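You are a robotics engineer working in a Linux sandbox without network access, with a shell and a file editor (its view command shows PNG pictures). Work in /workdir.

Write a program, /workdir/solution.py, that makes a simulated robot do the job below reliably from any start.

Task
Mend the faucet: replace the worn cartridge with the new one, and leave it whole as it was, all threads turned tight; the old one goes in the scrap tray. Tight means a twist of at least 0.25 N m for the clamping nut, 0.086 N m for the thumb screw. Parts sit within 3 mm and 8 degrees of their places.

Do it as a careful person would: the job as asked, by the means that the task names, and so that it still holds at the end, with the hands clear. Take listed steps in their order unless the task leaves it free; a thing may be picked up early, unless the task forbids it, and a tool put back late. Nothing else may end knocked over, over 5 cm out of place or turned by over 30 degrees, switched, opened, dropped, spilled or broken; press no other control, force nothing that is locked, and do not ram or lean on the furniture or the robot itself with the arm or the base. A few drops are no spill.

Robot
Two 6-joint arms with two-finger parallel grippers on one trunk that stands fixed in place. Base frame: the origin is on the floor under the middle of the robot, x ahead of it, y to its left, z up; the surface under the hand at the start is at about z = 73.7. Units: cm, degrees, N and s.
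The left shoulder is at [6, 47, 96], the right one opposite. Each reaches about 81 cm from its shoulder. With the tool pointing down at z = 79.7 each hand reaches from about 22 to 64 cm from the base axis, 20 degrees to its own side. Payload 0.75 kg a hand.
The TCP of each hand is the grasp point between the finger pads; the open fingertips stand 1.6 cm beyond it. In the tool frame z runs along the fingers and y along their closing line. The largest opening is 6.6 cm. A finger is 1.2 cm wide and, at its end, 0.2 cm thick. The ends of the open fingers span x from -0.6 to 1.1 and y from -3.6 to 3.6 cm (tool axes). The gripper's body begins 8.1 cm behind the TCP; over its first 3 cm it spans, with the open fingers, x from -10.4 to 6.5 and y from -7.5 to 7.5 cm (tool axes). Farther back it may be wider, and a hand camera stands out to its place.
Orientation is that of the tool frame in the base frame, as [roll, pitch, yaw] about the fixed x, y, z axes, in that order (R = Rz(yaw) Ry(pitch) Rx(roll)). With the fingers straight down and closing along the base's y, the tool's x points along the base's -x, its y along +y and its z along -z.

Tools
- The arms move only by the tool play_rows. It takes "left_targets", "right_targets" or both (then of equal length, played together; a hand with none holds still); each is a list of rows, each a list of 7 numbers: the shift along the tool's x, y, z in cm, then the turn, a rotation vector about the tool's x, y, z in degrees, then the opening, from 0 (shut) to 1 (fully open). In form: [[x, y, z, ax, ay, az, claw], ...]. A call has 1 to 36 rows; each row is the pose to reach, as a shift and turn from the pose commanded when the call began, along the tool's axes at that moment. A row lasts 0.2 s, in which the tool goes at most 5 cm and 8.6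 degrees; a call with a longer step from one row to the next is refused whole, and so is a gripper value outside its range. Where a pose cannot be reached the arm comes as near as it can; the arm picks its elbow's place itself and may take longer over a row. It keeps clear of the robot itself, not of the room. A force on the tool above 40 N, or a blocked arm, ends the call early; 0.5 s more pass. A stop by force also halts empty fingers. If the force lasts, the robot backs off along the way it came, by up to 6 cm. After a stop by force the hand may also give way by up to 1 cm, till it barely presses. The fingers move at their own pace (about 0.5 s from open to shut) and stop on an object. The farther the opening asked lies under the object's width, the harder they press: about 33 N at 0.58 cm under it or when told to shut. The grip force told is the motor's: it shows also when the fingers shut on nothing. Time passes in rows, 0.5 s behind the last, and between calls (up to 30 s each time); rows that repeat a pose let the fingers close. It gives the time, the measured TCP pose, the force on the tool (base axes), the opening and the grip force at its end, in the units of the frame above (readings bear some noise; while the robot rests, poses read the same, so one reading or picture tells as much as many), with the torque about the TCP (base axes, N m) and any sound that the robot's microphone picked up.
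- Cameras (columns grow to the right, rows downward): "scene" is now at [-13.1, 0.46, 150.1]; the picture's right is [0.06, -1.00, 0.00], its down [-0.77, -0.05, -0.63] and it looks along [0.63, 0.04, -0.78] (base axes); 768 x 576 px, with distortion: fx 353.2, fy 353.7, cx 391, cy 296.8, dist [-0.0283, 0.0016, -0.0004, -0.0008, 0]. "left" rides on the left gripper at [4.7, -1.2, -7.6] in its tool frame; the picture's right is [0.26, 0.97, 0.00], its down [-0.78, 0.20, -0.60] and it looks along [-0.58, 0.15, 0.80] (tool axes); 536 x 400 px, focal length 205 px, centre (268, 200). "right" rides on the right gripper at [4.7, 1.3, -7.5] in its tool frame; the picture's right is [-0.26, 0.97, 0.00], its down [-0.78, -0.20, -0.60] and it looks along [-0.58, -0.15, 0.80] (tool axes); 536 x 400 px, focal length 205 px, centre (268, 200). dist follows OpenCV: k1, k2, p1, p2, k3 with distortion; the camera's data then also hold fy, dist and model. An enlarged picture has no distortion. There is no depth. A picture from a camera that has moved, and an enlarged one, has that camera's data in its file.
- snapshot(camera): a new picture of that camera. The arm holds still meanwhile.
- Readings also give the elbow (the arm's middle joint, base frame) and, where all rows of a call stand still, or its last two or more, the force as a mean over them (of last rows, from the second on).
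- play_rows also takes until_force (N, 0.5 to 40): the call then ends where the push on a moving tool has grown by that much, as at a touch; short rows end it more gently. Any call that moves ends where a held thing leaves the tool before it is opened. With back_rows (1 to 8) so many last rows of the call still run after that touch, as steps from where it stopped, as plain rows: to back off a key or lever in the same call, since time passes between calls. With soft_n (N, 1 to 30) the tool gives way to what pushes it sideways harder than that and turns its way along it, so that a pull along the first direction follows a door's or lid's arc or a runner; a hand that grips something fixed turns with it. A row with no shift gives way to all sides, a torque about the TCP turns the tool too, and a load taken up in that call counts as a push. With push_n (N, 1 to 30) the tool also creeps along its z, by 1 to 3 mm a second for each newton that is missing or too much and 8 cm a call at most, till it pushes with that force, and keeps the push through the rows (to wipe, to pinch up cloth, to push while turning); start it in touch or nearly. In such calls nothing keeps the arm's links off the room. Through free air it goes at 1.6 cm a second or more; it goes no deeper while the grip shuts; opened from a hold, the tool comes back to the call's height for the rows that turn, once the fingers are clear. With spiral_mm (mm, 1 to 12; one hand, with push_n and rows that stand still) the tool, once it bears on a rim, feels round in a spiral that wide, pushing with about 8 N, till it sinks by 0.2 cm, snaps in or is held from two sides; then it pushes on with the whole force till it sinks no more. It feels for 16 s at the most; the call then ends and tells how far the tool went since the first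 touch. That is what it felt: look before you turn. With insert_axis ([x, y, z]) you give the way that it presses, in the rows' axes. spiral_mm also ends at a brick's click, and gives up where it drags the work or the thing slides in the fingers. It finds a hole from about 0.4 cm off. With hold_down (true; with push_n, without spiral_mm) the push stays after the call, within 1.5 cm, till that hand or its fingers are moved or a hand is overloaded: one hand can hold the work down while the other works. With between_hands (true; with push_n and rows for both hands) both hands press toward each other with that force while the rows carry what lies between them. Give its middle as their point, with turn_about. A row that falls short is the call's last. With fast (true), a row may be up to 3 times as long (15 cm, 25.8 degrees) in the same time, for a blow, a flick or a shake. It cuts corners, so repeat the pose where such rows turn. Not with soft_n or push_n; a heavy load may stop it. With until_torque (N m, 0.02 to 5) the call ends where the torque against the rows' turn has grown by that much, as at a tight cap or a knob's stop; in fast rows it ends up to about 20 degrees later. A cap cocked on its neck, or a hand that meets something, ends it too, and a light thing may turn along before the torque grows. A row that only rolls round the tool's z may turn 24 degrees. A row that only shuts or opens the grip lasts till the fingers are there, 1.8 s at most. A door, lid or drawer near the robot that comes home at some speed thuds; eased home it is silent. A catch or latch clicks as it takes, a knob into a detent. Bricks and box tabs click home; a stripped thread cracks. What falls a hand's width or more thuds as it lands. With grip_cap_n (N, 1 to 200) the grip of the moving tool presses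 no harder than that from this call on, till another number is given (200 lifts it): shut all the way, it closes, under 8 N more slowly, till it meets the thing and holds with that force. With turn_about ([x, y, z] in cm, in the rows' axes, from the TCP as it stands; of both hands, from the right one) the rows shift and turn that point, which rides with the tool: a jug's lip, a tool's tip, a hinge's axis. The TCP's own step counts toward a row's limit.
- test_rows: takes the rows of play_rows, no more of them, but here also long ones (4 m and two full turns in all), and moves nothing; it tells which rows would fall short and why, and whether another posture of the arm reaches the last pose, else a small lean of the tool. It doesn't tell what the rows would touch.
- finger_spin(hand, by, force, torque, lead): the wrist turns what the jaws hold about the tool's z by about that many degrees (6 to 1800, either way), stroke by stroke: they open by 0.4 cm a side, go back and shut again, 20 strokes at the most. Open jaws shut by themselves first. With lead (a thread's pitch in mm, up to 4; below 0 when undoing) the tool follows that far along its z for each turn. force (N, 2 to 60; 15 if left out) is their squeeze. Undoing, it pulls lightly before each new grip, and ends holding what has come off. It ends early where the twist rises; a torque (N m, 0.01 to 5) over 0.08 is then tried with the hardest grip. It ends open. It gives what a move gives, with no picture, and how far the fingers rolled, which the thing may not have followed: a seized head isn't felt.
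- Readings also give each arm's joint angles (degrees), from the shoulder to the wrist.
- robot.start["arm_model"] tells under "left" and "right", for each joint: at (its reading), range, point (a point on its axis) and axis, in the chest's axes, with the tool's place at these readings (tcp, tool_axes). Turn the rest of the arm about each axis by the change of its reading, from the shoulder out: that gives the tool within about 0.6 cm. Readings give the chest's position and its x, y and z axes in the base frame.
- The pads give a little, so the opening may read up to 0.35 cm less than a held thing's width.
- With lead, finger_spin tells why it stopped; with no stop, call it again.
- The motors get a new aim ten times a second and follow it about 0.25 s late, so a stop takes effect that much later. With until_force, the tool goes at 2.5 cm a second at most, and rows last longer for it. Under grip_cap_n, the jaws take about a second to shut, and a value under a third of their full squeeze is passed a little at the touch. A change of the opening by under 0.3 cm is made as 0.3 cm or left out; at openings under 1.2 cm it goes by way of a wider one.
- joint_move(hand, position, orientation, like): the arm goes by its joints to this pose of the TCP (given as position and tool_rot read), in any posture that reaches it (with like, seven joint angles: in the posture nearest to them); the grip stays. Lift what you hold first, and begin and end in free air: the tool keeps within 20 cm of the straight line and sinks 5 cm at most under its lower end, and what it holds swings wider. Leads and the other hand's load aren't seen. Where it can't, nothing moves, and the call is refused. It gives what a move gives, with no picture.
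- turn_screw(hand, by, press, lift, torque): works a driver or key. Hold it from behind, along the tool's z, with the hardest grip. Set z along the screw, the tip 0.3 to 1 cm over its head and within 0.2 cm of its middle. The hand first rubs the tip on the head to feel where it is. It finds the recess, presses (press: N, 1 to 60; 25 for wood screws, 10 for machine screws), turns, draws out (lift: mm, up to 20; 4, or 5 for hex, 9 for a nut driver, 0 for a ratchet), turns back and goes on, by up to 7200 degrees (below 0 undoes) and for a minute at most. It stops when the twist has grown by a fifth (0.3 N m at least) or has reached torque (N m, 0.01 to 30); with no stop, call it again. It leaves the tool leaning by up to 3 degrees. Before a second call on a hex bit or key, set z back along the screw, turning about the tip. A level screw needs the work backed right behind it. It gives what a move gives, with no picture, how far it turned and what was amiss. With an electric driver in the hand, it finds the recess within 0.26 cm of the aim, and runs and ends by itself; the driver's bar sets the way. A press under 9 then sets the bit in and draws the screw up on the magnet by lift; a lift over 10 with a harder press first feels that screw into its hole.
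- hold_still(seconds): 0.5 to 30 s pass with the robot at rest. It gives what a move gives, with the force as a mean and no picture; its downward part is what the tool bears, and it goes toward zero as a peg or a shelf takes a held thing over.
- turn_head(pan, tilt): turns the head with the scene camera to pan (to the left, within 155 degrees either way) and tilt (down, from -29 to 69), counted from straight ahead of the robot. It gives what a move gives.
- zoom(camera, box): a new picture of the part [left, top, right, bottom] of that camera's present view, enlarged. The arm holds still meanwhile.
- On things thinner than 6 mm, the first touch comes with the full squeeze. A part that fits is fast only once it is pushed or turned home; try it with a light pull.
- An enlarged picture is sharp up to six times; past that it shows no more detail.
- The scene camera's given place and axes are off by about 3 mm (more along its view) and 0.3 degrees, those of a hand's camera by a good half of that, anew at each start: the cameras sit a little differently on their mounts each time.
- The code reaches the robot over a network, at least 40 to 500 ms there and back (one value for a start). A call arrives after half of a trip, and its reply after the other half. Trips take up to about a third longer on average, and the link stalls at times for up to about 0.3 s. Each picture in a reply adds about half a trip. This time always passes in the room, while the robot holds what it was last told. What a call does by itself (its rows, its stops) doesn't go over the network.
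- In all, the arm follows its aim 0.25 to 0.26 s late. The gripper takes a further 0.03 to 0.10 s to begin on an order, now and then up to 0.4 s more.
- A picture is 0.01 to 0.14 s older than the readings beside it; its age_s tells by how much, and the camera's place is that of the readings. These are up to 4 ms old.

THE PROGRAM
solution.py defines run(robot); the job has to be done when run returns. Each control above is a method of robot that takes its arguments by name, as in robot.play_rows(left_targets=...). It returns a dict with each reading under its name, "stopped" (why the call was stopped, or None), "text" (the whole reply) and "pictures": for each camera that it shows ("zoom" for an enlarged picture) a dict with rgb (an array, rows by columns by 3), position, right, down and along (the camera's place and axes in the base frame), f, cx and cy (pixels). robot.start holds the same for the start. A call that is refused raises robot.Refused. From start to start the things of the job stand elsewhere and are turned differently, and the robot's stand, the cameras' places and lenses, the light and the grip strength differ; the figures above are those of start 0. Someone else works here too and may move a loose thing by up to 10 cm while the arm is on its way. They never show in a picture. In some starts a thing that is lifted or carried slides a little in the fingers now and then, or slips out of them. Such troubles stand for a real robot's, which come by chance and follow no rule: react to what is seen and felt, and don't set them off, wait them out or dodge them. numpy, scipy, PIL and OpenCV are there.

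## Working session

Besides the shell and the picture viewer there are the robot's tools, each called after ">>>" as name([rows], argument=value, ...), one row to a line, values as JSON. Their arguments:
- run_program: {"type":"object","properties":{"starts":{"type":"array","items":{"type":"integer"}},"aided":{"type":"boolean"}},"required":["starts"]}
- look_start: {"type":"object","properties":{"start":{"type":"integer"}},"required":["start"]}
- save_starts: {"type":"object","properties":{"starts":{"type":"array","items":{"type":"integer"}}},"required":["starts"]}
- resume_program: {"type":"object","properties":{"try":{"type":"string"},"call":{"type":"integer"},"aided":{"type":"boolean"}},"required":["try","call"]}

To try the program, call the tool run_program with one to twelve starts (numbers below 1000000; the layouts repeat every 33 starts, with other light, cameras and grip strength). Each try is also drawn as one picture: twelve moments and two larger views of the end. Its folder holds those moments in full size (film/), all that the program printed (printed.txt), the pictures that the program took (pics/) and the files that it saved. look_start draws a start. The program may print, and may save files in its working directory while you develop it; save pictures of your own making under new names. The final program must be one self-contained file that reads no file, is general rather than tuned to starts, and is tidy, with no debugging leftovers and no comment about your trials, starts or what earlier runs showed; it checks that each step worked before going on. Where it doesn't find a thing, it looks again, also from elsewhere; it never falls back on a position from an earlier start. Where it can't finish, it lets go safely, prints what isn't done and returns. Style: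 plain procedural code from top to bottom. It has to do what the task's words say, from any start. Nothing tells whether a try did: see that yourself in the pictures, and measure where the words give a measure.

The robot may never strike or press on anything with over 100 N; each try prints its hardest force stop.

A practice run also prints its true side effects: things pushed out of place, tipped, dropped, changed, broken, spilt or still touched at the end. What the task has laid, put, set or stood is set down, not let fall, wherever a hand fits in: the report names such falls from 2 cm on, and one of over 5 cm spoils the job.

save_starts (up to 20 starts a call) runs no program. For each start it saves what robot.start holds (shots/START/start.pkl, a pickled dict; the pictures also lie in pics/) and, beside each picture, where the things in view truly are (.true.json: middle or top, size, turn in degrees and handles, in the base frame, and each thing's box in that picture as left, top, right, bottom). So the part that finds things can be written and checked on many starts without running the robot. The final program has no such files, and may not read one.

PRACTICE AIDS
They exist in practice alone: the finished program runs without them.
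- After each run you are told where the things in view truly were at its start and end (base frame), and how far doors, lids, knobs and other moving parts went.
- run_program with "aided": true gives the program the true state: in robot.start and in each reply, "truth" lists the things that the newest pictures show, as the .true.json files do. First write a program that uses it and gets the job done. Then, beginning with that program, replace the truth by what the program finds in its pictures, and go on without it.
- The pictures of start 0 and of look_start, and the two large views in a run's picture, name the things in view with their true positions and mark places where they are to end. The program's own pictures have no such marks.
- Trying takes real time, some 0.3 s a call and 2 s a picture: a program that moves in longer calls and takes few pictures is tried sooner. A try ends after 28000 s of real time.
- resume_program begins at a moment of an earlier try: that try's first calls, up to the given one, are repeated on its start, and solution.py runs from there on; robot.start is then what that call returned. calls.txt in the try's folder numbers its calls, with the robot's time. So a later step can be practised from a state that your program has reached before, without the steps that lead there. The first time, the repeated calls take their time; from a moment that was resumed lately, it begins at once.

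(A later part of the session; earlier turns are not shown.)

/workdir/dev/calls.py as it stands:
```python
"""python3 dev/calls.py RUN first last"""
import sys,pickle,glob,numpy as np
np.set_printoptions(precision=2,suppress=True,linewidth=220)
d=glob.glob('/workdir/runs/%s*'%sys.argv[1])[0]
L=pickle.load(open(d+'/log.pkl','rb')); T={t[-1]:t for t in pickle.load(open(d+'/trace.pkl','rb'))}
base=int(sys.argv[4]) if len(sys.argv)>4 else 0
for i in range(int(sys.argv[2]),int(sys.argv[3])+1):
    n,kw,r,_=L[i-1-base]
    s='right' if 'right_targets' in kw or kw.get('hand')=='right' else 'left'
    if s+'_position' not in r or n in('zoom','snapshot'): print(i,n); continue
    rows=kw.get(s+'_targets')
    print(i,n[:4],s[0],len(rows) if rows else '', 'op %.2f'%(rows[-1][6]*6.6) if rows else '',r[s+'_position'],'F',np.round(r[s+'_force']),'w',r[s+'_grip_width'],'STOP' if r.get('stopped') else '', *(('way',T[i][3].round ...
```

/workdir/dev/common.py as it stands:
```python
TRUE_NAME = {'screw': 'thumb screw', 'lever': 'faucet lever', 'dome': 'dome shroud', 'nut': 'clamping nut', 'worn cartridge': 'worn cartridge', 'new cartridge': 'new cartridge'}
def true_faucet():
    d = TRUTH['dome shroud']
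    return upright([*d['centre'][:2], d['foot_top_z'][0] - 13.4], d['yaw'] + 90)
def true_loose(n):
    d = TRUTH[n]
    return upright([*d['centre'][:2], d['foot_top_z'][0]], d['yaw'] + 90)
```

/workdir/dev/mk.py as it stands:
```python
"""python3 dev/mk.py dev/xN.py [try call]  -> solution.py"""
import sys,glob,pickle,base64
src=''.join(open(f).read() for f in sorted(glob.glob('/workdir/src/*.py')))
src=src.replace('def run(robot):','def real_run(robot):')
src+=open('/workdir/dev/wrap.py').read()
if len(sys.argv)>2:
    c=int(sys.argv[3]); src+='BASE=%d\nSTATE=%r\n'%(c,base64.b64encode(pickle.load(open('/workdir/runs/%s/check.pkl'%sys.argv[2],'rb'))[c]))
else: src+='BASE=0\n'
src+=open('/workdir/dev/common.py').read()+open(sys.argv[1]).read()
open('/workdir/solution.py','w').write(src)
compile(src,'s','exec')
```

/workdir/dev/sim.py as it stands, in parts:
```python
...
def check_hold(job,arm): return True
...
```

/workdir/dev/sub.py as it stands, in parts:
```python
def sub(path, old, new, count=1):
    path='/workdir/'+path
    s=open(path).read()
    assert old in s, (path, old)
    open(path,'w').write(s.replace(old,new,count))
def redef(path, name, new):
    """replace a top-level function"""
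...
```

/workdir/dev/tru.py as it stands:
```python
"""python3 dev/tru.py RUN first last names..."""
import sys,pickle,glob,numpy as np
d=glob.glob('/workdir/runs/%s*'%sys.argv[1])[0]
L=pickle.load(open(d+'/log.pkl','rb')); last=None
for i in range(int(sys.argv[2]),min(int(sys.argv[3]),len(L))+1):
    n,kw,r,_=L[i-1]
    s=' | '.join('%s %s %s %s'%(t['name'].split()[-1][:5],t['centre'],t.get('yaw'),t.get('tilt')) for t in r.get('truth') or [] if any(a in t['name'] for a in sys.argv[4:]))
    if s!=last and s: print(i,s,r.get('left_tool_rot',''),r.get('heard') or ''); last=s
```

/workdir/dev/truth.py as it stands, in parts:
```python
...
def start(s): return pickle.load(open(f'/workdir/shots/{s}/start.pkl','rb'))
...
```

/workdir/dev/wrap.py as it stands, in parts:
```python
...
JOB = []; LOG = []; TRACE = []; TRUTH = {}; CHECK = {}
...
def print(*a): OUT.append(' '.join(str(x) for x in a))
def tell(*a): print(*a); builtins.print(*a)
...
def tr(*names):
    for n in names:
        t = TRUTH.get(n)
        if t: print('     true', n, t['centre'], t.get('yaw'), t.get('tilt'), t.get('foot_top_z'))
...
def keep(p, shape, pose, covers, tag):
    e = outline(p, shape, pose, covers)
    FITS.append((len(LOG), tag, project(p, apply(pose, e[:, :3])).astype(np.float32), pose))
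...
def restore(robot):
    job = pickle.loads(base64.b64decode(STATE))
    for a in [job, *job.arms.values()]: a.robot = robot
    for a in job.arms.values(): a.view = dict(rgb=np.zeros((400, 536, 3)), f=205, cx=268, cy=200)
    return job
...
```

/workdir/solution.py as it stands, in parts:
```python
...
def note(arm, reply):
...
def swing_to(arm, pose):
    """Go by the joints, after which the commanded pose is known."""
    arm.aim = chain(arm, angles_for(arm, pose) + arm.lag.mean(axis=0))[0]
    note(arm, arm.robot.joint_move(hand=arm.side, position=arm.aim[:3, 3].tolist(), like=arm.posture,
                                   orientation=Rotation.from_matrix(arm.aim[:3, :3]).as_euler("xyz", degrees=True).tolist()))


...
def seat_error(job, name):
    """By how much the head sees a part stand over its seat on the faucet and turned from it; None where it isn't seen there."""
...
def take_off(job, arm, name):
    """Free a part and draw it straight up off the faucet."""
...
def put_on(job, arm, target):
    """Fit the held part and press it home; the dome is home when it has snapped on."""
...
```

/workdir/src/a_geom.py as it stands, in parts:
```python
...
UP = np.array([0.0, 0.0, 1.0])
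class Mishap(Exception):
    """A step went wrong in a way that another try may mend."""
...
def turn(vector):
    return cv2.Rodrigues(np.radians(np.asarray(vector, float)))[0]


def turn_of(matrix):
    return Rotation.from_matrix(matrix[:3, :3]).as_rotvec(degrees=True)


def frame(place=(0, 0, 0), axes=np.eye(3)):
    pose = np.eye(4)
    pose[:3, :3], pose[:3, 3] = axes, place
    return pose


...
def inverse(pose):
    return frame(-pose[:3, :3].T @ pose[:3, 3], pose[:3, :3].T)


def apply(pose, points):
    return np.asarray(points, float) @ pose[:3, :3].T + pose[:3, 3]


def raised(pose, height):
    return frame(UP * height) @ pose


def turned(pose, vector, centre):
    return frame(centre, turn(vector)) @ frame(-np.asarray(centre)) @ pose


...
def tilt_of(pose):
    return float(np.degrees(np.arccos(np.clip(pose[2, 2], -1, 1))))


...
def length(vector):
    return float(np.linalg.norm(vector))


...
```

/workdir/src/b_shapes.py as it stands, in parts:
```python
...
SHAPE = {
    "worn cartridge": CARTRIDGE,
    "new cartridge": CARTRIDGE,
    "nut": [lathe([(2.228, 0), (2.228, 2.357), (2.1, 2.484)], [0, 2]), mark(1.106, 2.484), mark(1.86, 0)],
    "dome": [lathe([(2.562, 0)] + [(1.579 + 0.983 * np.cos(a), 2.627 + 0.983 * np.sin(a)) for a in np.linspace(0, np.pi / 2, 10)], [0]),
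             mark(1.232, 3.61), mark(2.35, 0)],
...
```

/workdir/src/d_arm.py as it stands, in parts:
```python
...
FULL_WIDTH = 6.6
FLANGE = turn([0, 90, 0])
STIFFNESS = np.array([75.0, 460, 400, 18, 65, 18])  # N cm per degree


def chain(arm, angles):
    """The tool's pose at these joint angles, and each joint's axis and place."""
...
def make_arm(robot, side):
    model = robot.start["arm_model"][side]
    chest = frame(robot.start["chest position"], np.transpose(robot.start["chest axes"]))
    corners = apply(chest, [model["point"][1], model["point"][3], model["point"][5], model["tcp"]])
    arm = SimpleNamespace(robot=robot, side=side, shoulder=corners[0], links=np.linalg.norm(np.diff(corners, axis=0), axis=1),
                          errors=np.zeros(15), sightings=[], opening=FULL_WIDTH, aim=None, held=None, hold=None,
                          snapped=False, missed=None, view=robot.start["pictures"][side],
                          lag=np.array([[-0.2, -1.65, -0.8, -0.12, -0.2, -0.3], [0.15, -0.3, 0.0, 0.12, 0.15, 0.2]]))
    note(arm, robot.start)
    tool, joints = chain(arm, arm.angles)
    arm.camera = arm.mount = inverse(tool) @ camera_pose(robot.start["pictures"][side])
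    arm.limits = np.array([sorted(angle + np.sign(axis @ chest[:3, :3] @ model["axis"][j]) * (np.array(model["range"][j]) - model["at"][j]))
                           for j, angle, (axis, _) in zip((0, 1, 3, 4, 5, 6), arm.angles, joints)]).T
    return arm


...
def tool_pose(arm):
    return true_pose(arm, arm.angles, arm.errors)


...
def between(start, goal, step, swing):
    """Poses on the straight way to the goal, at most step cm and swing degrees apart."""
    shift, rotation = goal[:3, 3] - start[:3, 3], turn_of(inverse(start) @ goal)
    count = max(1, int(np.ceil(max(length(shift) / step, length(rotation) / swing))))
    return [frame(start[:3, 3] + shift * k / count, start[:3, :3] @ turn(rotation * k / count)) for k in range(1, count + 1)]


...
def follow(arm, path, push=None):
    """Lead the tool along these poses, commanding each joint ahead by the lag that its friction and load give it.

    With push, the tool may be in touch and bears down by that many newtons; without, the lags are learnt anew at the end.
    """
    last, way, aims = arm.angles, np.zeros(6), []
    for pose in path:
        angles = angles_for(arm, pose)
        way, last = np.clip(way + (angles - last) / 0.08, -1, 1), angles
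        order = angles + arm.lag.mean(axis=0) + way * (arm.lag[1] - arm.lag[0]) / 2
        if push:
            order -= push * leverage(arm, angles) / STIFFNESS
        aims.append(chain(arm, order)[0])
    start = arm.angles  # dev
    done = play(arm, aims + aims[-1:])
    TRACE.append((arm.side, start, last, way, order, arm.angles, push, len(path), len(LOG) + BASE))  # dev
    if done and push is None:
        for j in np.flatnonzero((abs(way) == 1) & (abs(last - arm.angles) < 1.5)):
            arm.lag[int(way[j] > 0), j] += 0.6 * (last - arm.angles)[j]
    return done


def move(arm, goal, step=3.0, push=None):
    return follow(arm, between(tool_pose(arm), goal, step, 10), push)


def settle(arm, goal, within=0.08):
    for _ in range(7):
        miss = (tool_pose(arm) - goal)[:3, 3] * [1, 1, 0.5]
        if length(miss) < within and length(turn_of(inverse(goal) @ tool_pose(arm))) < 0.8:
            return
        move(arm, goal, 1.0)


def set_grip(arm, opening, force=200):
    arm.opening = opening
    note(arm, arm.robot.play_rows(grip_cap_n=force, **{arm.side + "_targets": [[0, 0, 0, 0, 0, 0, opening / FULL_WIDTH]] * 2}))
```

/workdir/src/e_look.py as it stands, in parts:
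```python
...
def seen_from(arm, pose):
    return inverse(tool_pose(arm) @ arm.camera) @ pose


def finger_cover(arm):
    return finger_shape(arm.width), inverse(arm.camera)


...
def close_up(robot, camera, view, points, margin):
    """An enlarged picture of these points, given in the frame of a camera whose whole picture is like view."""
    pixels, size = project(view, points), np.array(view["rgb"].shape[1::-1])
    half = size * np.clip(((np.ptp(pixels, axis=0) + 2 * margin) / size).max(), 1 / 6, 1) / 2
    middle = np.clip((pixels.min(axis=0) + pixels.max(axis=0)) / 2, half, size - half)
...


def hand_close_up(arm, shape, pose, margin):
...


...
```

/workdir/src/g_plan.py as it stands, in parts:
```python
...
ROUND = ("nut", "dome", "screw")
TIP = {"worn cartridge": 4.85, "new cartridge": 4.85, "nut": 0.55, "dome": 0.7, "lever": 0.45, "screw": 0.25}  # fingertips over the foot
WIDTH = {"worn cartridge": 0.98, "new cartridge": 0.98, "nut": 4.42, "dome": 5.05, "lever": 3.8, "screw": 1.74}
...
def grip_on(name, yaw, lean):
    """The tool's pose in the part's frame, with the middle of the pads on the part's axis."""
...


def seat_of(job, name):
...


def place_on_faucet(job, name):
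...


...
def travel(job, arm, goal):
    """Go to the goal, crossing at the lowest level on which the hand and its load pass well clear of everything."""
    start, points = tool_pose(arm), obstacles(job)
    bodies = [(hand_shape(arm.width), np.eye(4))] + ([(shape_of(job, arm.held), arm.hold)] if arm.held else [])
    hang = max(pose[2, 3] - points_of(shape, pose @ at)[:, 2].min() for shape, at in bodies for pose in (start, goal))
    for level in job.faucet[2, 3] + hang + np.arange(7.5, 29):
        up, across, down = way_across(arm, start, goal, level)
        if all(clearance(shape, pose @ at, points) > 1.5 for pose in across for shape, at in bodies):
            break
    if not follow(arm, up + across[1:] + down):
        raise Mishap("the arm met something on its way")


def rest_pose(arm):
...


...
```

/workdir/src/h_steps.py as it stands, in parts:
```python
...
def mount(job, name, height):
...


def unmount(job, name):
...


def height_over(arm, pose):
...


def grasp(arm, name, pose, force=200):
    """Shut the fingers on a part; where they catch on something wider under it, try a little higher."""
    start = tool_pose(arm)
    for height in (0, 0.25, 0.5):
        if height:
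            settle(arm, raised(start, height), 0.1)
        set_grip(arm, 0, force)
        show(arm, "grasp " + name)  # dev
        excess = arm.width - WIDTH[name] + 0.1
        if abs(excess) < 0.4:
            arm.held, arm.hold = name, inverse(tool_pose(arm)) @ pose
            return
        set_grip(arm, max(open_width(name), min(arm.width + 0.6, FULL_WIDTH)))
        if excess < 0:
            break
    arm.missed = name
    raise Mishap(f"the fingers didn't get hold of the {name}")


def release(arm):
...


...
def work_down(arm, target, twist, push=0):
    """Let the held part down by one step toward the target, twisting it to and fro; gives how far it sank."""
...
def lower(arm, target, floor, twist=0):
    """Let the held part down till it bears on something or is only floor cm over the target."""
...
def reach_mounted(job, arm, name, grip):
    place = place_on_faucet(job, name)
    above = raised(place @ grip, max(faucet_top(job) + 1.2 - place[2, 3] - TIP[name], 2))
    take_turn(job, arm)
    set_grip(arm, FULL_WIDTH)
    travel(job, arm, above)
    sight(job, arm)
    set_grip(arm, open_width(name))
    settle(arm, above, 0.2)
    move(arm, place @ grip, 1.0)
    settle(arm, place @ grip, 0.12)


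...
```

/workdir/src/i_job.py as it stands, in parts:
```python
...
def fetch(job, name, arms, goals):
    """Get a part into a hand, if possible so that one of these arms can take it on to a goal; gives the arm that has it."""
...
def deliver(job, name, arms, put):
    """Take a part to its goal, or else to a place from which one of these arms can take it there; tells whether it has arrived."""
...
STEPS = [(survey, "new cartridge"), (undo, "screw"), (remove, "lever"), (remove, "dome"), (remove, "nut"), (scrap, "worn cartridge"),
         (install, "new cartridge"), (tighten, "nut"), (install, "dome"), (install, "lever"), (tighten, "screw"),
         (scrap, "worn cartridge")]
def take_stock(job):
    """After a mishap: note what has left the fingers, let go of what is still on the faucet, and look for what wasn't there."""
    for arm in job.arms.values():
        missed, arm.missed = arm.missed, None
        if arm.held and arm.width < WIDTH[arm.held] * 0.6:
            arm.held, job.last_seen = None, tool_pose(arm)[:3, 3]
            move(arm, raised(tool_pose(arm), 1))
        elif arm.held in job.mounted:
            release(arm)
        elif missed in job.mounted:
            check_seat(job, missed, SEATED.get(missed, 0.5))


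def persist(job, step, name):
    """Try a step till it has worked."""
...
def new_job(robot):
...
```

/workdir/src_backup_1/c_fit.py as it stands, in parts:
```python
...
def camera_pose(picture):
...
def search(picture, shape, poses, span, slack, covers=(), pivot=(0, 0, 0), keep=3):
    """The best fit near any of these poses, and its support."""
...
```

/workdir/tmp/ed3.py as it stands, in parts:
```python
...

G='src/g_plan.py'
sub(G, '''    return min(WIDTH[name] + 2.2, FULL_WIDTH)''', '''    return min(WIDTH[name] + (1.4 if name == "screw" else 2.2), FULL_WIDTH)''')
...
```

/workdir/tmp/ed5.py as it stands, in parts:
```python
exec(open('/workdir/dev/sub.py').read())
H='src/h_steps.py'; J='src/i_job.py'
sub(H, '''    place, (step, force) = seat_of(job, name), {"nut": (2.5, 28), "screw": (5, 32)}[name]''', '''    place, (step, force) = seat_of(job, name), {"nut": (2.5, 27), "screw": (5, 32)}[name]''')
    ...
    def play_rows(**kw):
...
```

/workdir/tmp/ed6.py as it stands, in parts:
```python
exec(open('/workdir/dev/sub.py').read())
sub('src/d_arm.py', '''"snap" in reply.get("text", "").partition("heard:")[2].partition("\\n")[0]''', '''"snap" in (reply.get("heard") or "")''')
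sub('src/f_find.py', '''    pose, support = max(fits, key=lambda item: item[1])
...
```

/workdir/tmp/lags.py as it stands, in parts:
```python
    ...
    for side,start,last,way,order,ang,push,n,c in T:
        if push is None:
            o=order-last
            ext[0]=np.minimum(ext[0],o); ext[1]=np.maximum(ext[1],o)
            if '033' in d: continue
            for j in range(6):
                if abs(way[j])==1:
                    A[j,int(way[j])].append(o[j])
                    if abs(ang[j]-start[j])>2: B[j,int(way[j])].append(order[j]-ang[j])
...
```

```bash
cd /workdir && cp -r src src_backup_2 && cat > tmp/ed7.py <<'E'
exec(open('/workdir/dev/sub.py').read())
sub('src/d_arm.py','''STIFFNESS = np.array([75.0, 460, 400, 18, 65, 18])  # N cm per degree
''','''STIFFNESS = np.array([75.0, 460, 400, 18, 65, 18])  # N cm per degree
USUAL_LAG = np.array([[-0.15, -1.7, -0.85, -0.15, -0.2, -0.25], [0.15, -0.3, -0.05, 0.15, 0.15, 0.2]])  # of each joint, either way
LAG_SPREAD = np.array([0.25, 1.1, 1.3, 0.55, 0.6, 0.6])
''')
sub('src/d_arm.py','''snapped=False, missed=None, view=robot.start["pictures"][side],
                          lag=np.array([[-0.2, -1.65, -0.8, -0.12, -0.2, -0.3], [0.15, -0.3, 0.0, 0.12, 0.15, 0.2]]))''',
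'''snapped=False, sought=None, view=robot.start["pictures"][side], lag=USUAL_LAG.copy())''')
sub('src/d_arm.py','''    if done and push is None:
        for j in np.flatnonzero((abs(way) == 1) & (abs(last - arm.angles) < 1.5)):
            arm.lag[int(way[j] > 0), j] += 0.6 * (last - arm.angles)[j]
    return done
''','''    if push is None:
        if not done:
            raise Mishap("the arm met something on its way")
        for j in np.flatnonzero((abs(way) == 1) & (abs(last - arm.angles) < 1.5)):
            arm.lag[int(way[j] > 0), j] += 0.6 * (last - arm.angles)[j]
        arm.lag = np.clip(arm.lag, USUAL_LAG - LAG_SPREAD, USUAL_LAG + LAG_SPREAD)
''')
sub('src/d_arm.py','    return follow(arm, between(','    follow(arm, between(')
redef('src/d_arm.py','settle','''def settle(arm, goal, within=0.08):
    for attempt in range(7):
        miss = length((tool_pose(arm) - goal)[:3, 3] * [1, 1, 0.5])
        if miss < within and length(turn_of(inverse(goal) @ tool_pose(arm))) < 0.8:
            return
        if attempt > 1 and miss > 0.3 or attempt == 6: print("   settle", attempt, (tool_pose(arm) - goal)[:3, 3])  # dev
        if miss > 0.5 and attempt > 2:
            raise Mishap("something holds the hand up")
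        move(arm, goal, 1.0)
''')
sub('src/g_plan.py','''    if not follow(arm, up + across[1:] + down):
        raise Mishap("the arm met something on its way")''','''    follow(arm, up + across[1:] + down)''')
sub('src/g_plan.py','"screw": 0.25}  # fingertips','"screw": 0.4}  # fingertips')
sub('src/h_steps.py','''            arm.held, arm.hold = name, inverse(tool_pose(arm)) @ pose
''','''            arm.held, arm.hold, arm.sought = name, inverse(tool_pose(arm)) @ pose, None
''')
sub('src/h_steps.py','''    arm.missed = name
''','')
sub('src/h_steps.py','''    start = tool_pose(arm)
    for height in (0, 0.25, 0.5):''','''    start, arm.sought = tool_pose(arm), name
    for height in (0, 0.25, 0.5):''')
sub('src/h_steps.py','''    settle(arm, above, 0.2)
''','''    settle(arm, above, 0.2)
    arm.sought = name
''')
sub('src/i_job.py','''missed, arm.missed = arm.missed, None''','''missed, arm.sought = arm.sought, None''')
sub('src/i_job.py','''            move(arm, raised(tool_pose(arm), 1))
''','''            set_grip(arm, FULL_WIDTH)
''')
E
python3 tmp/ed7.py && cat > dev/x12.py <<'E'
def main(robot):
    job = restore(robot); JOB[:] = [job]; arm = job.worker
    for a in job.arms.values(): a.sought = None
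    rng = np.random.default_rng(SEED)
    seat = seat_of(job, 'lever')
    def st():
        s, l, c = (TRUTH[n] for n in ('thumb screw', 'faucet lever', 'new cartridge'))
        return '%.2f:%.1f/%d/%d(%d,%d,%d)' % (height_over(arm, seat), l['centre'][2] - 93.5, l['tilt'], l['yaw'], *np.round((np.array(s['centre']) - [40.45, 15.3, 94.4]) * 10))
    fetch(job, 'lever', [arm], [seat])
    for k in range(N):
        d = rng.normal(0, 1, 2); d *= OFF / length(d); t = rng.normal(0, 2, 2)
        target = frame([*d, 0]) @ turned(seat, [*t, 0], seat[:3, 3])
        travel(job, arm, raised(seat, 3.0) @ inverse(arm.hold)); check_hold(job, arm)
        settle(arm, raised(seat, 2.4) @ inverse(arm.hold))
        lower(arm, seat, 1.5, 6)
        out = [st()]
        if height_over(arm, seat) > 1.5: tell('no entry', out); continue
        if MODE == 0:
            while height_over(arm, seat) > 0.15 and len(out) < 6:
                work_down(arm, target, 0); out.append(st())
            work_down(arm, target, 5); out.append(st())
        else:
            move(arm, raised(target, 1.05) @ inverse(arm.hold), 0.3, 0); out.append(st())
        release(arm); mount(job, 'lever', 0); robot.hold_still(seconds=0.5); out.append('rel ' + st())
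        tell(k, d, t.round(), *out)
        if TRUTH['thumb screw']['centre'][2] > 94.9 and MODE == 0: break
        settle(arm, seat @ grip_on('lever', 0, 0), 0.12); grasp(arm, 'lever', seat); unmount(job, 'lever')
        move(arm, raised(tool_pose(arm), 3), 0.5, 0)
SEED = 0; N = 24; OFF = 0.25; MODE = 0
E
python3 dev/mk.py dev/x12.py 033_start22 436
```

```text
(no output)
```

>>> resume_program(try="033_start22", call=436, aided=true)

```text
start 22: the program ran to its end; ended at 903 s after 151 calls; force stops 0; side effects: none; picture: runs/034_start22/film.png
truly, at the start (base frame, cm): new cartridge middle [40.2, -7.1, 78.0], turned 93.0 degrees; faucet lever middle [37.1, 15.1, 93.5], turned -86.0 degrees; dome shroud middle [40.4, 15.3, 89.9], turned -86.0 degrees; thumb screw middle [40.4, 15.3, 94.4], turned -86.0 degrees; scrap top [40.8, -16.7, 75.1], turned 4.0 degrees; scrap tray middle [40.8, -16.7, 76.1], turned 4.0 degrees; drilled block middle [24.0, 34.2, 75.8], turned -86.0 degrees
truly, at the end (base frame, cm): new cartridge middle [40.5, 15.3, 90.6], turned 95.0 degrees; faucet lever middle [37.1, 15.0, 93.3], turned -85.0 degrees; dome shroud middle [40.4, 15.3, 89.9], turned -61.0 degrees; thumb screw middle [39.9, 15.4, 95.0], turned 77.0 degrees; worn cartridge middle [41.6, -16.7, 78.4], turned -145.0 degrees; scrap top [40.8, -16.7, 75.1], turned 4.0 degrees; leaflet middle [66.2, 3.0, 88.0], turned -77.0 degrees; drilled block middle [24.0, 34.2, 75.8], turned -86.0 degrees; scrap tray middle [40.8, -16.7, 76.1], turned 4.0 degrees; dehumidifier switch middle [52.4, -45.0, 73.9], turned to -0.0 degrees (shut 0.0, open 50.0)
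truly, parts that move: dehumidifier switch turns from 0 (shut) to 50 (open) degrees: -0 at the start, -0 to -0 on the way, -0 at the end
0 [ 0.17 -0.18] [1. 0.] 1.21:1.3/3/-86(1,-1,12) 0.70:0.9/4/-86(1,-1,7) 0.24:-0.2/3/-89(-1,0,2) 0.22:-0.2/3/-88(-1,0,2) 0.22:-0.2/3/-88(-1,0,2) 0.21:-0.1/2/-88(-1,0,2) 0.17:-0.1/1/-89(-1,0,2) rel 0.18:-0.2/3/-87(-1,0,2)
1 [-0.21  0.14] [3. 2.] 1.01:0.9/0/-86(-1,0,10) 0.56:0.5/2/-86(0,-1,5) -0.01:0.0/1/-85(2,-2,2) -0.24:-0.2/3/-85(-1,0,2) rel -0.22:-0.2/3/-85(-1,0,2)
no entry ['1.86:1.7/1/-86(1,-1,19)']
3 [-0.25 -0.02] [-2. -1.] 1.00:0.9/0/-86(1,0,10) 0.54:0.4/4/-86(-1,1,5) 0.11:-0.1/3/-86(-1,0,2) 0.11:-0.1/4/-86(-1,0,2) rel 0.11:-0.2/3/-86(-1,0,2)
4 [-0.22 -0.13] [1. 2.] 0.87:0.8/0/-86(0,-1,9) 0.11:0.1/2/-86(-1,0,2) 0.01:0.0/0/-86(-1,0,2) rel 0.01:-0.2/3/-85(-1,0,2)
5 [-0.02  0.25] [-1.  1.] 1.13:1.0/0/-86(0,0,11) 0.50:0.5/1/-86(0,0,5) 0.05:0.0/1/-86(-1,0,2) 0.05:0.0/2/-86(-1,0,2) rel 0.06:-0.2/3/-85(-1,0,2)
6 [0.25 0.03] [-1. -2.] 0.95:0.9/1/-85(0,-1,9) 0.18:0.0/2/-86(-1,0,2) 0.05:-0.1/2/-86(-1,0,2) 0.04:-0.1/2/-86(-1,0,2) rel 0.05:-0.2/3/-85(-1,0,2)
7 [-0.23  0.11] [-2. -0.] 1.22:1.2/0/-86(1,0,12) 0.56:0.5/2/-86(0,1,6) 0.14:0.0/2/-85(-1,0,2) 0.05:-0.1/2/-86(-1,0,2) rel 0.05:-0.2/3/-85(-1,0,2)
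8 [-0.07  0.24] [0. 1.] 1.22:1.2/0/-86(1,0,13) 0.61:0.6/1/-86(0,0,6) 0.02:0.0/1/-86(-4,1,6) 0.00:0.0/0/-86(-5,1,6) rel 0.01:-0.2/3/-85(-6,1,6)
calls 151 pictures 12 real 288 s
```

```bash
cd /workdir && python3 dev/tru.py 034_start22 140 151 lever screw new; python3 dev/calls.py 034_start22 580 587 436 | cut -c1-200; cat > dev/x13.py <<'E'
def main(robot):
    for k in range(3):
        r = robot.hold_still(seconds=0.5); tell([(t['name'], t['centre'], t['yaw'], t['tilt'], t['foot_top_z']) for t in r['truth'] if t['name'] in ('thumb screw', 'faucet lever')])
    robot.zoom(camera='left', box=[190, 130, 350, 250])
    robot.play_rows(left_targets=[[0, 0, -2, 0, 0, 0, 1], [0, 0, -5, 0, 0, 0, 1], [0, 0, -8, 0, 0, 0, 1], [0, 4, -8, 0, 0, 0, 1], [0, 8, -8, 0, 0, 0, 1], [0, 12, -8, 0, 0, 0, 1], [0, 16, -8, 0, 0, 0, 1], [0, 20, -8, 0, 0, 0, 1]])
    w = robot.snapshot(camera='scene')['pictures']['scene']
    close_up(robot, 'scene', w, apply(inverse(camera_pose(w)), [[40.4, 15.3, 92], [40.4, 15.3, 96]]), 2)
E
python3 dev/mk.py dev/x13.py
```

```text
140 cartr [40.5, 15.3, 90.6] 95.0 0 | lever [37.2, 15.1, 96.4] -86.0 1 | screw [40.5, 15.3, 97.4] 81.0 1  
141 cartr [40.5, 15.3, 90.6] 95.0 0 | lever [37.2, 15.1, 95.7] -86.0 1 | screw [40.5, 15.3, 96.7] 82.0 1 [-179.0, -2.8, -177.8] 
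142 cartr [40.5, 15.3, 90.6] 95.0 0 | lever [37.2, 15.0, 95.7] -86.0 1 | screw [40.5, 15.3, 96.7] 81.0 1 [-179.1, -2.7, -178.1] 
143 cartr [40.5, 15.3, 90.6] 95.0 0 | lever [37.3, 14.9, 95.4] -86.0 0 | screw [40.6, 15.1, 96.4] 81.0 0 [-178.5, -2.3, -177.9] 
144 cartr [40.5, 15.3, 90.6] 95.0 0 | lever [37.3, 15.0, 95.3] -86.0 1 | screw [40.6, 15.2, 96.3] 81.0 1 [-178.3, -2.0, -178.2] 
145 cartr [40.5, 15.3, 90.6] 95.0 0 | lever [37.2, 15.0, 94.7] -86.0 0 | screw [40.6, 15.3, 95.7] 82.0 0 [-178.8, -2.5, -177.8] 
146 cartr [40.5, 15.3, 90.6] 95.0 0 | lever [37.2, 15.1, 94.1] -86.0 1 | screw [40.5, 15.3, 95.0] 81.0 1 [-178.9, -3.1, -178.0] 
147 cartr [40.5, 15.3, 90.6] 95.0 0 | lever [37.2, 15.1, 93.5] -86.0 1 | screw [40.1, 15.4, 95.0] 77.0 31 [-179.0, -3.1, -177.8] 
148 cartr [40.5, 15.3, 90.6] 95.0 0 | lever [37.2, 15.1, 93.5] -86.0 0 | screw [40.0, 15.4, 95.0] 76.0 32 [-178.5, -2.6, -178.3] 
149 cartr [40.5, 15.3, 90.6] 95.0 0 | lever [37.2, 15.1, 93.5] -86.0 0 | screw [40.0, 15.4, 95.0] 77.0 32 [-178.5, -2.6, -178.2] 
150 cartr [40.5, 15.3, 90.6] 95.0 0 | lever [37.1, 15.0, 93.3] -85.0 3 | screw [39.9, 15.4, 95.0] 77.0 34 [-178.5, -2.6, -178.2] 
580 play l 4 op 0.00 [40.54, 15.41, 96.07] F [ 3. -3. 13.] w 3.69  way [ 0.6  1.   1.   0.7 -1.   0.8] miss [-0.02  0.46  0.45 -0.   -0.26 -0.32] ord [ 0.2  -0.48 -0.33  0.01 -0.18  0.45]
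581 play l 15 op 0.00 [40.48, 15.44, 95.39] F [ 1. -1.  3.] w 3.69  way [-0.2  1.   0.8 -0.  -0.7 -1. ] miss [ 0.01 -0.11  0.21 -0.01 -0.13  0.08] ord [ 0.08 -0.51 -0.39 -0.11 -0.12 -0.11]
582 play l 4 op 0.00 [40.45, 15.53, 94.79] F [ 2. -2.  3.] w 3.69  way [ 1.  1.  1. -1. -1.  1.] miss [ 0.04 -0.06  0.29  0.17  0.03 -0.15] ord [ 0.26 -0.48 -0.33 -0.29 -0.18  0.51]
583 play l 4 op 0.00 [40.49, 15.51, 94.2] F [ 0. -1.  4.] w 3.69  way [ 0.5  1.   1.   1.  -1.  -1. ] miss [ 0.06 -0.18  0.5   0.11 -0.13  0.03] ord [ 0.19 -0.48 -0.33  0.06 -0.18 -0.11]
584 play l 15 op 0.00 [40.5, 15.47, 94.18] F [ 0.  0. 10.] w 3.69  way [ 0.6  1.   0.9  0.3 -0.8 -1. ] miss [ 0.08  0.5   0.54  0.14 -0.16 -0.47] ord [ 0.2  -0.51 -0.38 -0.06 -0.13 -0.11]
585 play l 2 op 0.00 [40.5, 15.47, 94.19] F [-1. -0. -1.] w 3.69  way [ 0. -0.  0.  0. -0.  0.] miss [-0.    0.01  0.01  0.   -0.01  0.1 ] ord [ 0.11 -1.28 -0.69 -0.11  0.06  0.2 ]
586 play l 2 op 6.00 [40.5, 15.47, 94.19] F [-0.  0. -2.] w 5.99 
587 hold l   [40.5, 15.47, 94.19] F [-0. -0. -3.] w 5.99 
```

>>> resume_program(try="034_start22", call=587, aided=true)

```text
start 22: the program ran to its end; ended at 910 s after 7 calls; force stops 1, the hardest at 41 N; side effects: none; picture: runs/035_start22/film.png
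truly, at the start (base frame, cm): new cartridge middle [40.2, -7.1, 78.0], turned 93.0 degrees; faucet lever middle [37.1, 15.1, 93.5], turned -86.0 degrees; dome shroud middle [40.4, 15.3, 89.9], turned -86.0 degrees; thumb screw middle [40.4, 15.3, 94.4], turned -86.0 degrees; scrap top [40.8, -16.7, 75.1], turned 4.0 degrees; scrap tray middle [40.8, -16.7, 76.1], turned 4.0 degrees; drilled block middle [24.0, 34.2, 75.8], turned -86.0 degrees
truly, at the end (base frame, cm): new cartridge middle [40.5, 15.3, 90.6], turned 94.0 degrees; faucet lever middle [16.8, 29.1, 76.2], turned -139.0 degrees; clamping nut middle [40.4, 15.3, 89.6], turned 37.0 degrees; dome shroud middle [40.4, 15.3, 89.9], turned -61.0 degrees; worn cartridge middle [41.6, -16.7, 78.4], turned -145.0 degrees; scrap top [40.8, -16.7, 75.1], turned 4.0 degrees; drilled block middle [24.1, 34.5, 75.8], turned -87.0 degrees; dehumidifier switch middle [52.4, -45.0, 73.9], turned to -0.0 degrees (shut 0.0, open 50.0)
truly, parts that move: dehumidifier switch turns from 0 (shut) to 50 (open) degrees: -0 at the start, -0 to -0 on the way, -0 at the end
[('faucet lever', [16.8, 29.1, 76.2], -145.0, 90, [73.5, 78.8]), ('thumb screw', [19.1, 31.9, 77.0], 35.0, 90, [75.7, 78.2])]
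[('faucet lever', [16.7, 29.1, 76.2], -141.0, 90, [73.5, 78.8]), ('thumb screw', [18.9, 32.1, 77.0], 38.0, 90, [75.7, 78.2])]
[('faucet lever', [16.8, 29.2, 76.2], -139.0, 90, [73.6, 78.8]), ('thumb screw', [18.9, 32.3, 77.0], 41.0, 90, [75.7, 78.2])]
calls 7 pictures 3 real 9 s
```

```bash
cd /workdir && cat > dev/x14.py <<'E'
def main(robot):
    job = restore(robot); JOB[:] = [job]; arm = job.worker
    for a in job.arms.values(): a.sought = None
    note(arm, robot.start); arm.held = None; job.loose.pop('lever', None); mount(job, 'lever', 0.6); arm.opening = 6.0
    swing_to(arm, tool_pose(arm))
    def st():
        s, l, c = (TRUTH[n] for n in ('thumb screw', 'faucet lever', 'new cartridge'))
        return '%.1f/%d/%d(%d,%d,%d)/%d' % (l['centre'][2] - 93.5, l['tilt'], l['yaw'], *np.round((np.array(s['centre']) - [40.45, 15.3, 94.4]) * 10), s['tilt'])
    tell('seat', seat_error(job, 'screw'), st())
    for k in range(8):
        try:
            job.mounted['screw'] = max(job.mounted['screw'], 0.44)
            take_off(job, arm, 'screw'); a = st()
            mount(job, 'lever', 0)
            put_on(job, arm, seat_of(job, 'screw'))
            tell(k, len(LOG), a, st())
        except Mishap as m:
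            tell(k, m, st()); break
E
python3 dev/mk.py dev/x14.py 033_start22 436; sed -i 's/^BASE=436/BASE=468/' solution.py
```

```text
(no output)
```

>>> resume_program(try="033_start22", call=468, aided=true)

```text
start 22: the program ran to its end; ended at 983 s after 198 calls; force stops 0; side effects: none; picture: runs/036_start22/film.png
truly, at the start (base frame, cm): new cartridge middle [40.2, -7.1, 78.0], turned 93.0 degrees; faucet lever middle [37.1, 15.1, 93.5], turned -86.0 degrees; dome shroud middle [40.4, 15.3, 89.9], turned -86.0 degrees; thumb screw middle [40.4, 15.3, 94.4], turned -86.0 degrees; scrap top [40.8, -16.7, 75.1], turned 4.0 degrees; scrap tray middle [40.8, -16.7, 76.1], turned 4.0 degrees; drilled block middle [24.0, 34.2, 75.8], turned -86.0 degrees
truly, at the end (base frame, cm): new cartridge middle [40.5, 15.3, 90.6], turned 94.0 degrees; faucet lever middle [37.1, 15.1, 93.3], turned -86.0 degrees; dome shroud middle [40.4, 15.3, 89.9], turned -61.0 degrees; thumb screw middle [40.5, 15.3, 94.6], turned 64.0 degrees; worn cartridge middle [41.6, -16.7, 78.4], turned -145.0 degrees; scrap top [40.8, -16.7, 75.1], turned 4.0 degrees; leaflet middle [66.2, 3.0, 88.0], turned -77.0 degrees; drilled block middle [24.0, 34.2, 75.8], turned -86.0 degrees; scrap tray middle [40.8, -16.7, 76.1], turned 4.0 degrees; dehumidifier switch middle [52.4, -45.0, 73.9], turned to -0.0 degrees (shut 0.0, open 50.0)
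truly, parts that move: dehumidifier switch turns from 0 (shut) to 50 (open) degrees: -0 at the start, -0 to -0 on the way, -0 at the end
seat (np.float64(0.25488377735372225), -0.006210975706730694) -0.2/3/-86(-1,0,2)/0
0 29 -0.2/3/-86(-1,0,18)/1 -0.2/3/-86(0,0,2)/0
1 52 -0.2/3/-86(-1,0,15)/0 -0.2/3/-86(0,0,2)/0
2 77 -0.2/3/-86(0,-1,16)/0 -0.2/3/-86(-1,0,2)/0
3 108 -0.2/3/-86(1,-1,15)/0 -0.2/3/-86(-1,0,2)/0
4 128 -0.2/3/-86(0,-1,15)/0 -0.2/3/-86(-1,0,2)/0
5 152 -0.2/3/-86(0,0,17)/0 -0.2/3/-86(0,0,2)/0
6 173 -0.2/3/-86(-2,1,16)/0 -0.2/3/-86(-1,0,2)/0
7 198 -0.2/3/-86(0,2,16)/1 -0.2/3/-86(0,0,2)/0
calls 198 pictures 27 real 252 s
```

```bash
cd /workdir && cat >> src/e_look.py <<'E'


def askew_screw(job, arm):
    """The screw's pose where it has missed the stem's hole as the lever went on; otherwise None."""
    seat, shape = seat_of(job, "screw"), SHAPE["screw"]
    covers = [finger_cover(arm), (SHAPE["lever"], seen_from(arm, seat_of(job, "lever")))]
    home = seen_from(arm, place_on_faucet(job, "screw"))
    picture = hand_close_up(arm, shape, home, 30)
    leaning = [seen_from(arm, turned(raised(seat, 0.75), tilt * turn([0, 0, way])[0], seat[:3, 3]))
               for tilt in (3, 16, 30) for way in range(0, 360, 30)]
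    pose, support = search(picture, shape, leaning, 50, [0.3, 0.3, 0.1, 8, 8, 1], covers, UP, 6)
    keep(picture, shape, pose, covers, "askew %.2f" % support)  # dev
    pose = tool_pose(arm) @ arm.camera @ pose
    upright_support = search(picture, shape, [home], 16, [0.1, 0.1, 0.1, 1.5, 1.5, 1], covers)[1]
    print("   askew %.2f upright %.2f" % (support, upright_support), apply(inverse(seat) @ pose, UP), tilt_of(pose)); tr("thumb screw")  # dev
    return pose if support > upright_support + 0.08 and length(apply(inverse(seat) @ pose, UP)[:2]) > 0.3 else None
E
cat > dev/x15.py <<'E'
def main(robot):
    job = new_job(robot); JOB[:] = [job]
    for arm in job.arms.values(): swing_to(arm, rest_pose(arm))
    s0 = np.array(TRUTH['thumb screw']['centre']); l0 = TRUTH['faucet lever']['centre'][2]
    for step, name in STEPS[:2]: persist(job, step, name)
    arm = job.worker; rng = np.random.default_rng(1)
    def st():
        s, l = (TRUTH[n] for n in ('thumb screw', 'faucet lever'))
        return '%.1f/%d(%d,%d,%d)/%d' % (l['centre'][2] - l0, l['tilt'], *np.round((np.array(s['centre']) - s0) * 10), s['tilt'])
    good = 0
    for k in range(N):
        persist(job, remove, 'lever')
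        while not deliver(job, 'lever', [arm], put_on): pass
        pose = askew_screw(job, arm)
        bad = TRUTH['thumb screw']['centre'][2] - s0[2] > 0.38
        if not bad and pose is None: good += 1; continue
        tell(k, len(LOG), st(), None if pose is None else (pose[:3, 3] - seat_of(job, 'screw')[:3, 3], turn_of(pose)))
        if pose is None: break
        unmount(job, 'screw'); job.loose['screw'] = pose
        persist(job, lambda job, name: deliver(job, name, [arm], put_on), 'screw')
        tell('  ->', len(LOG), st())
    tell('good', good)
N = 10
E
python3 dev/mk.py dev/x15.py
```

```text
(no output)
```

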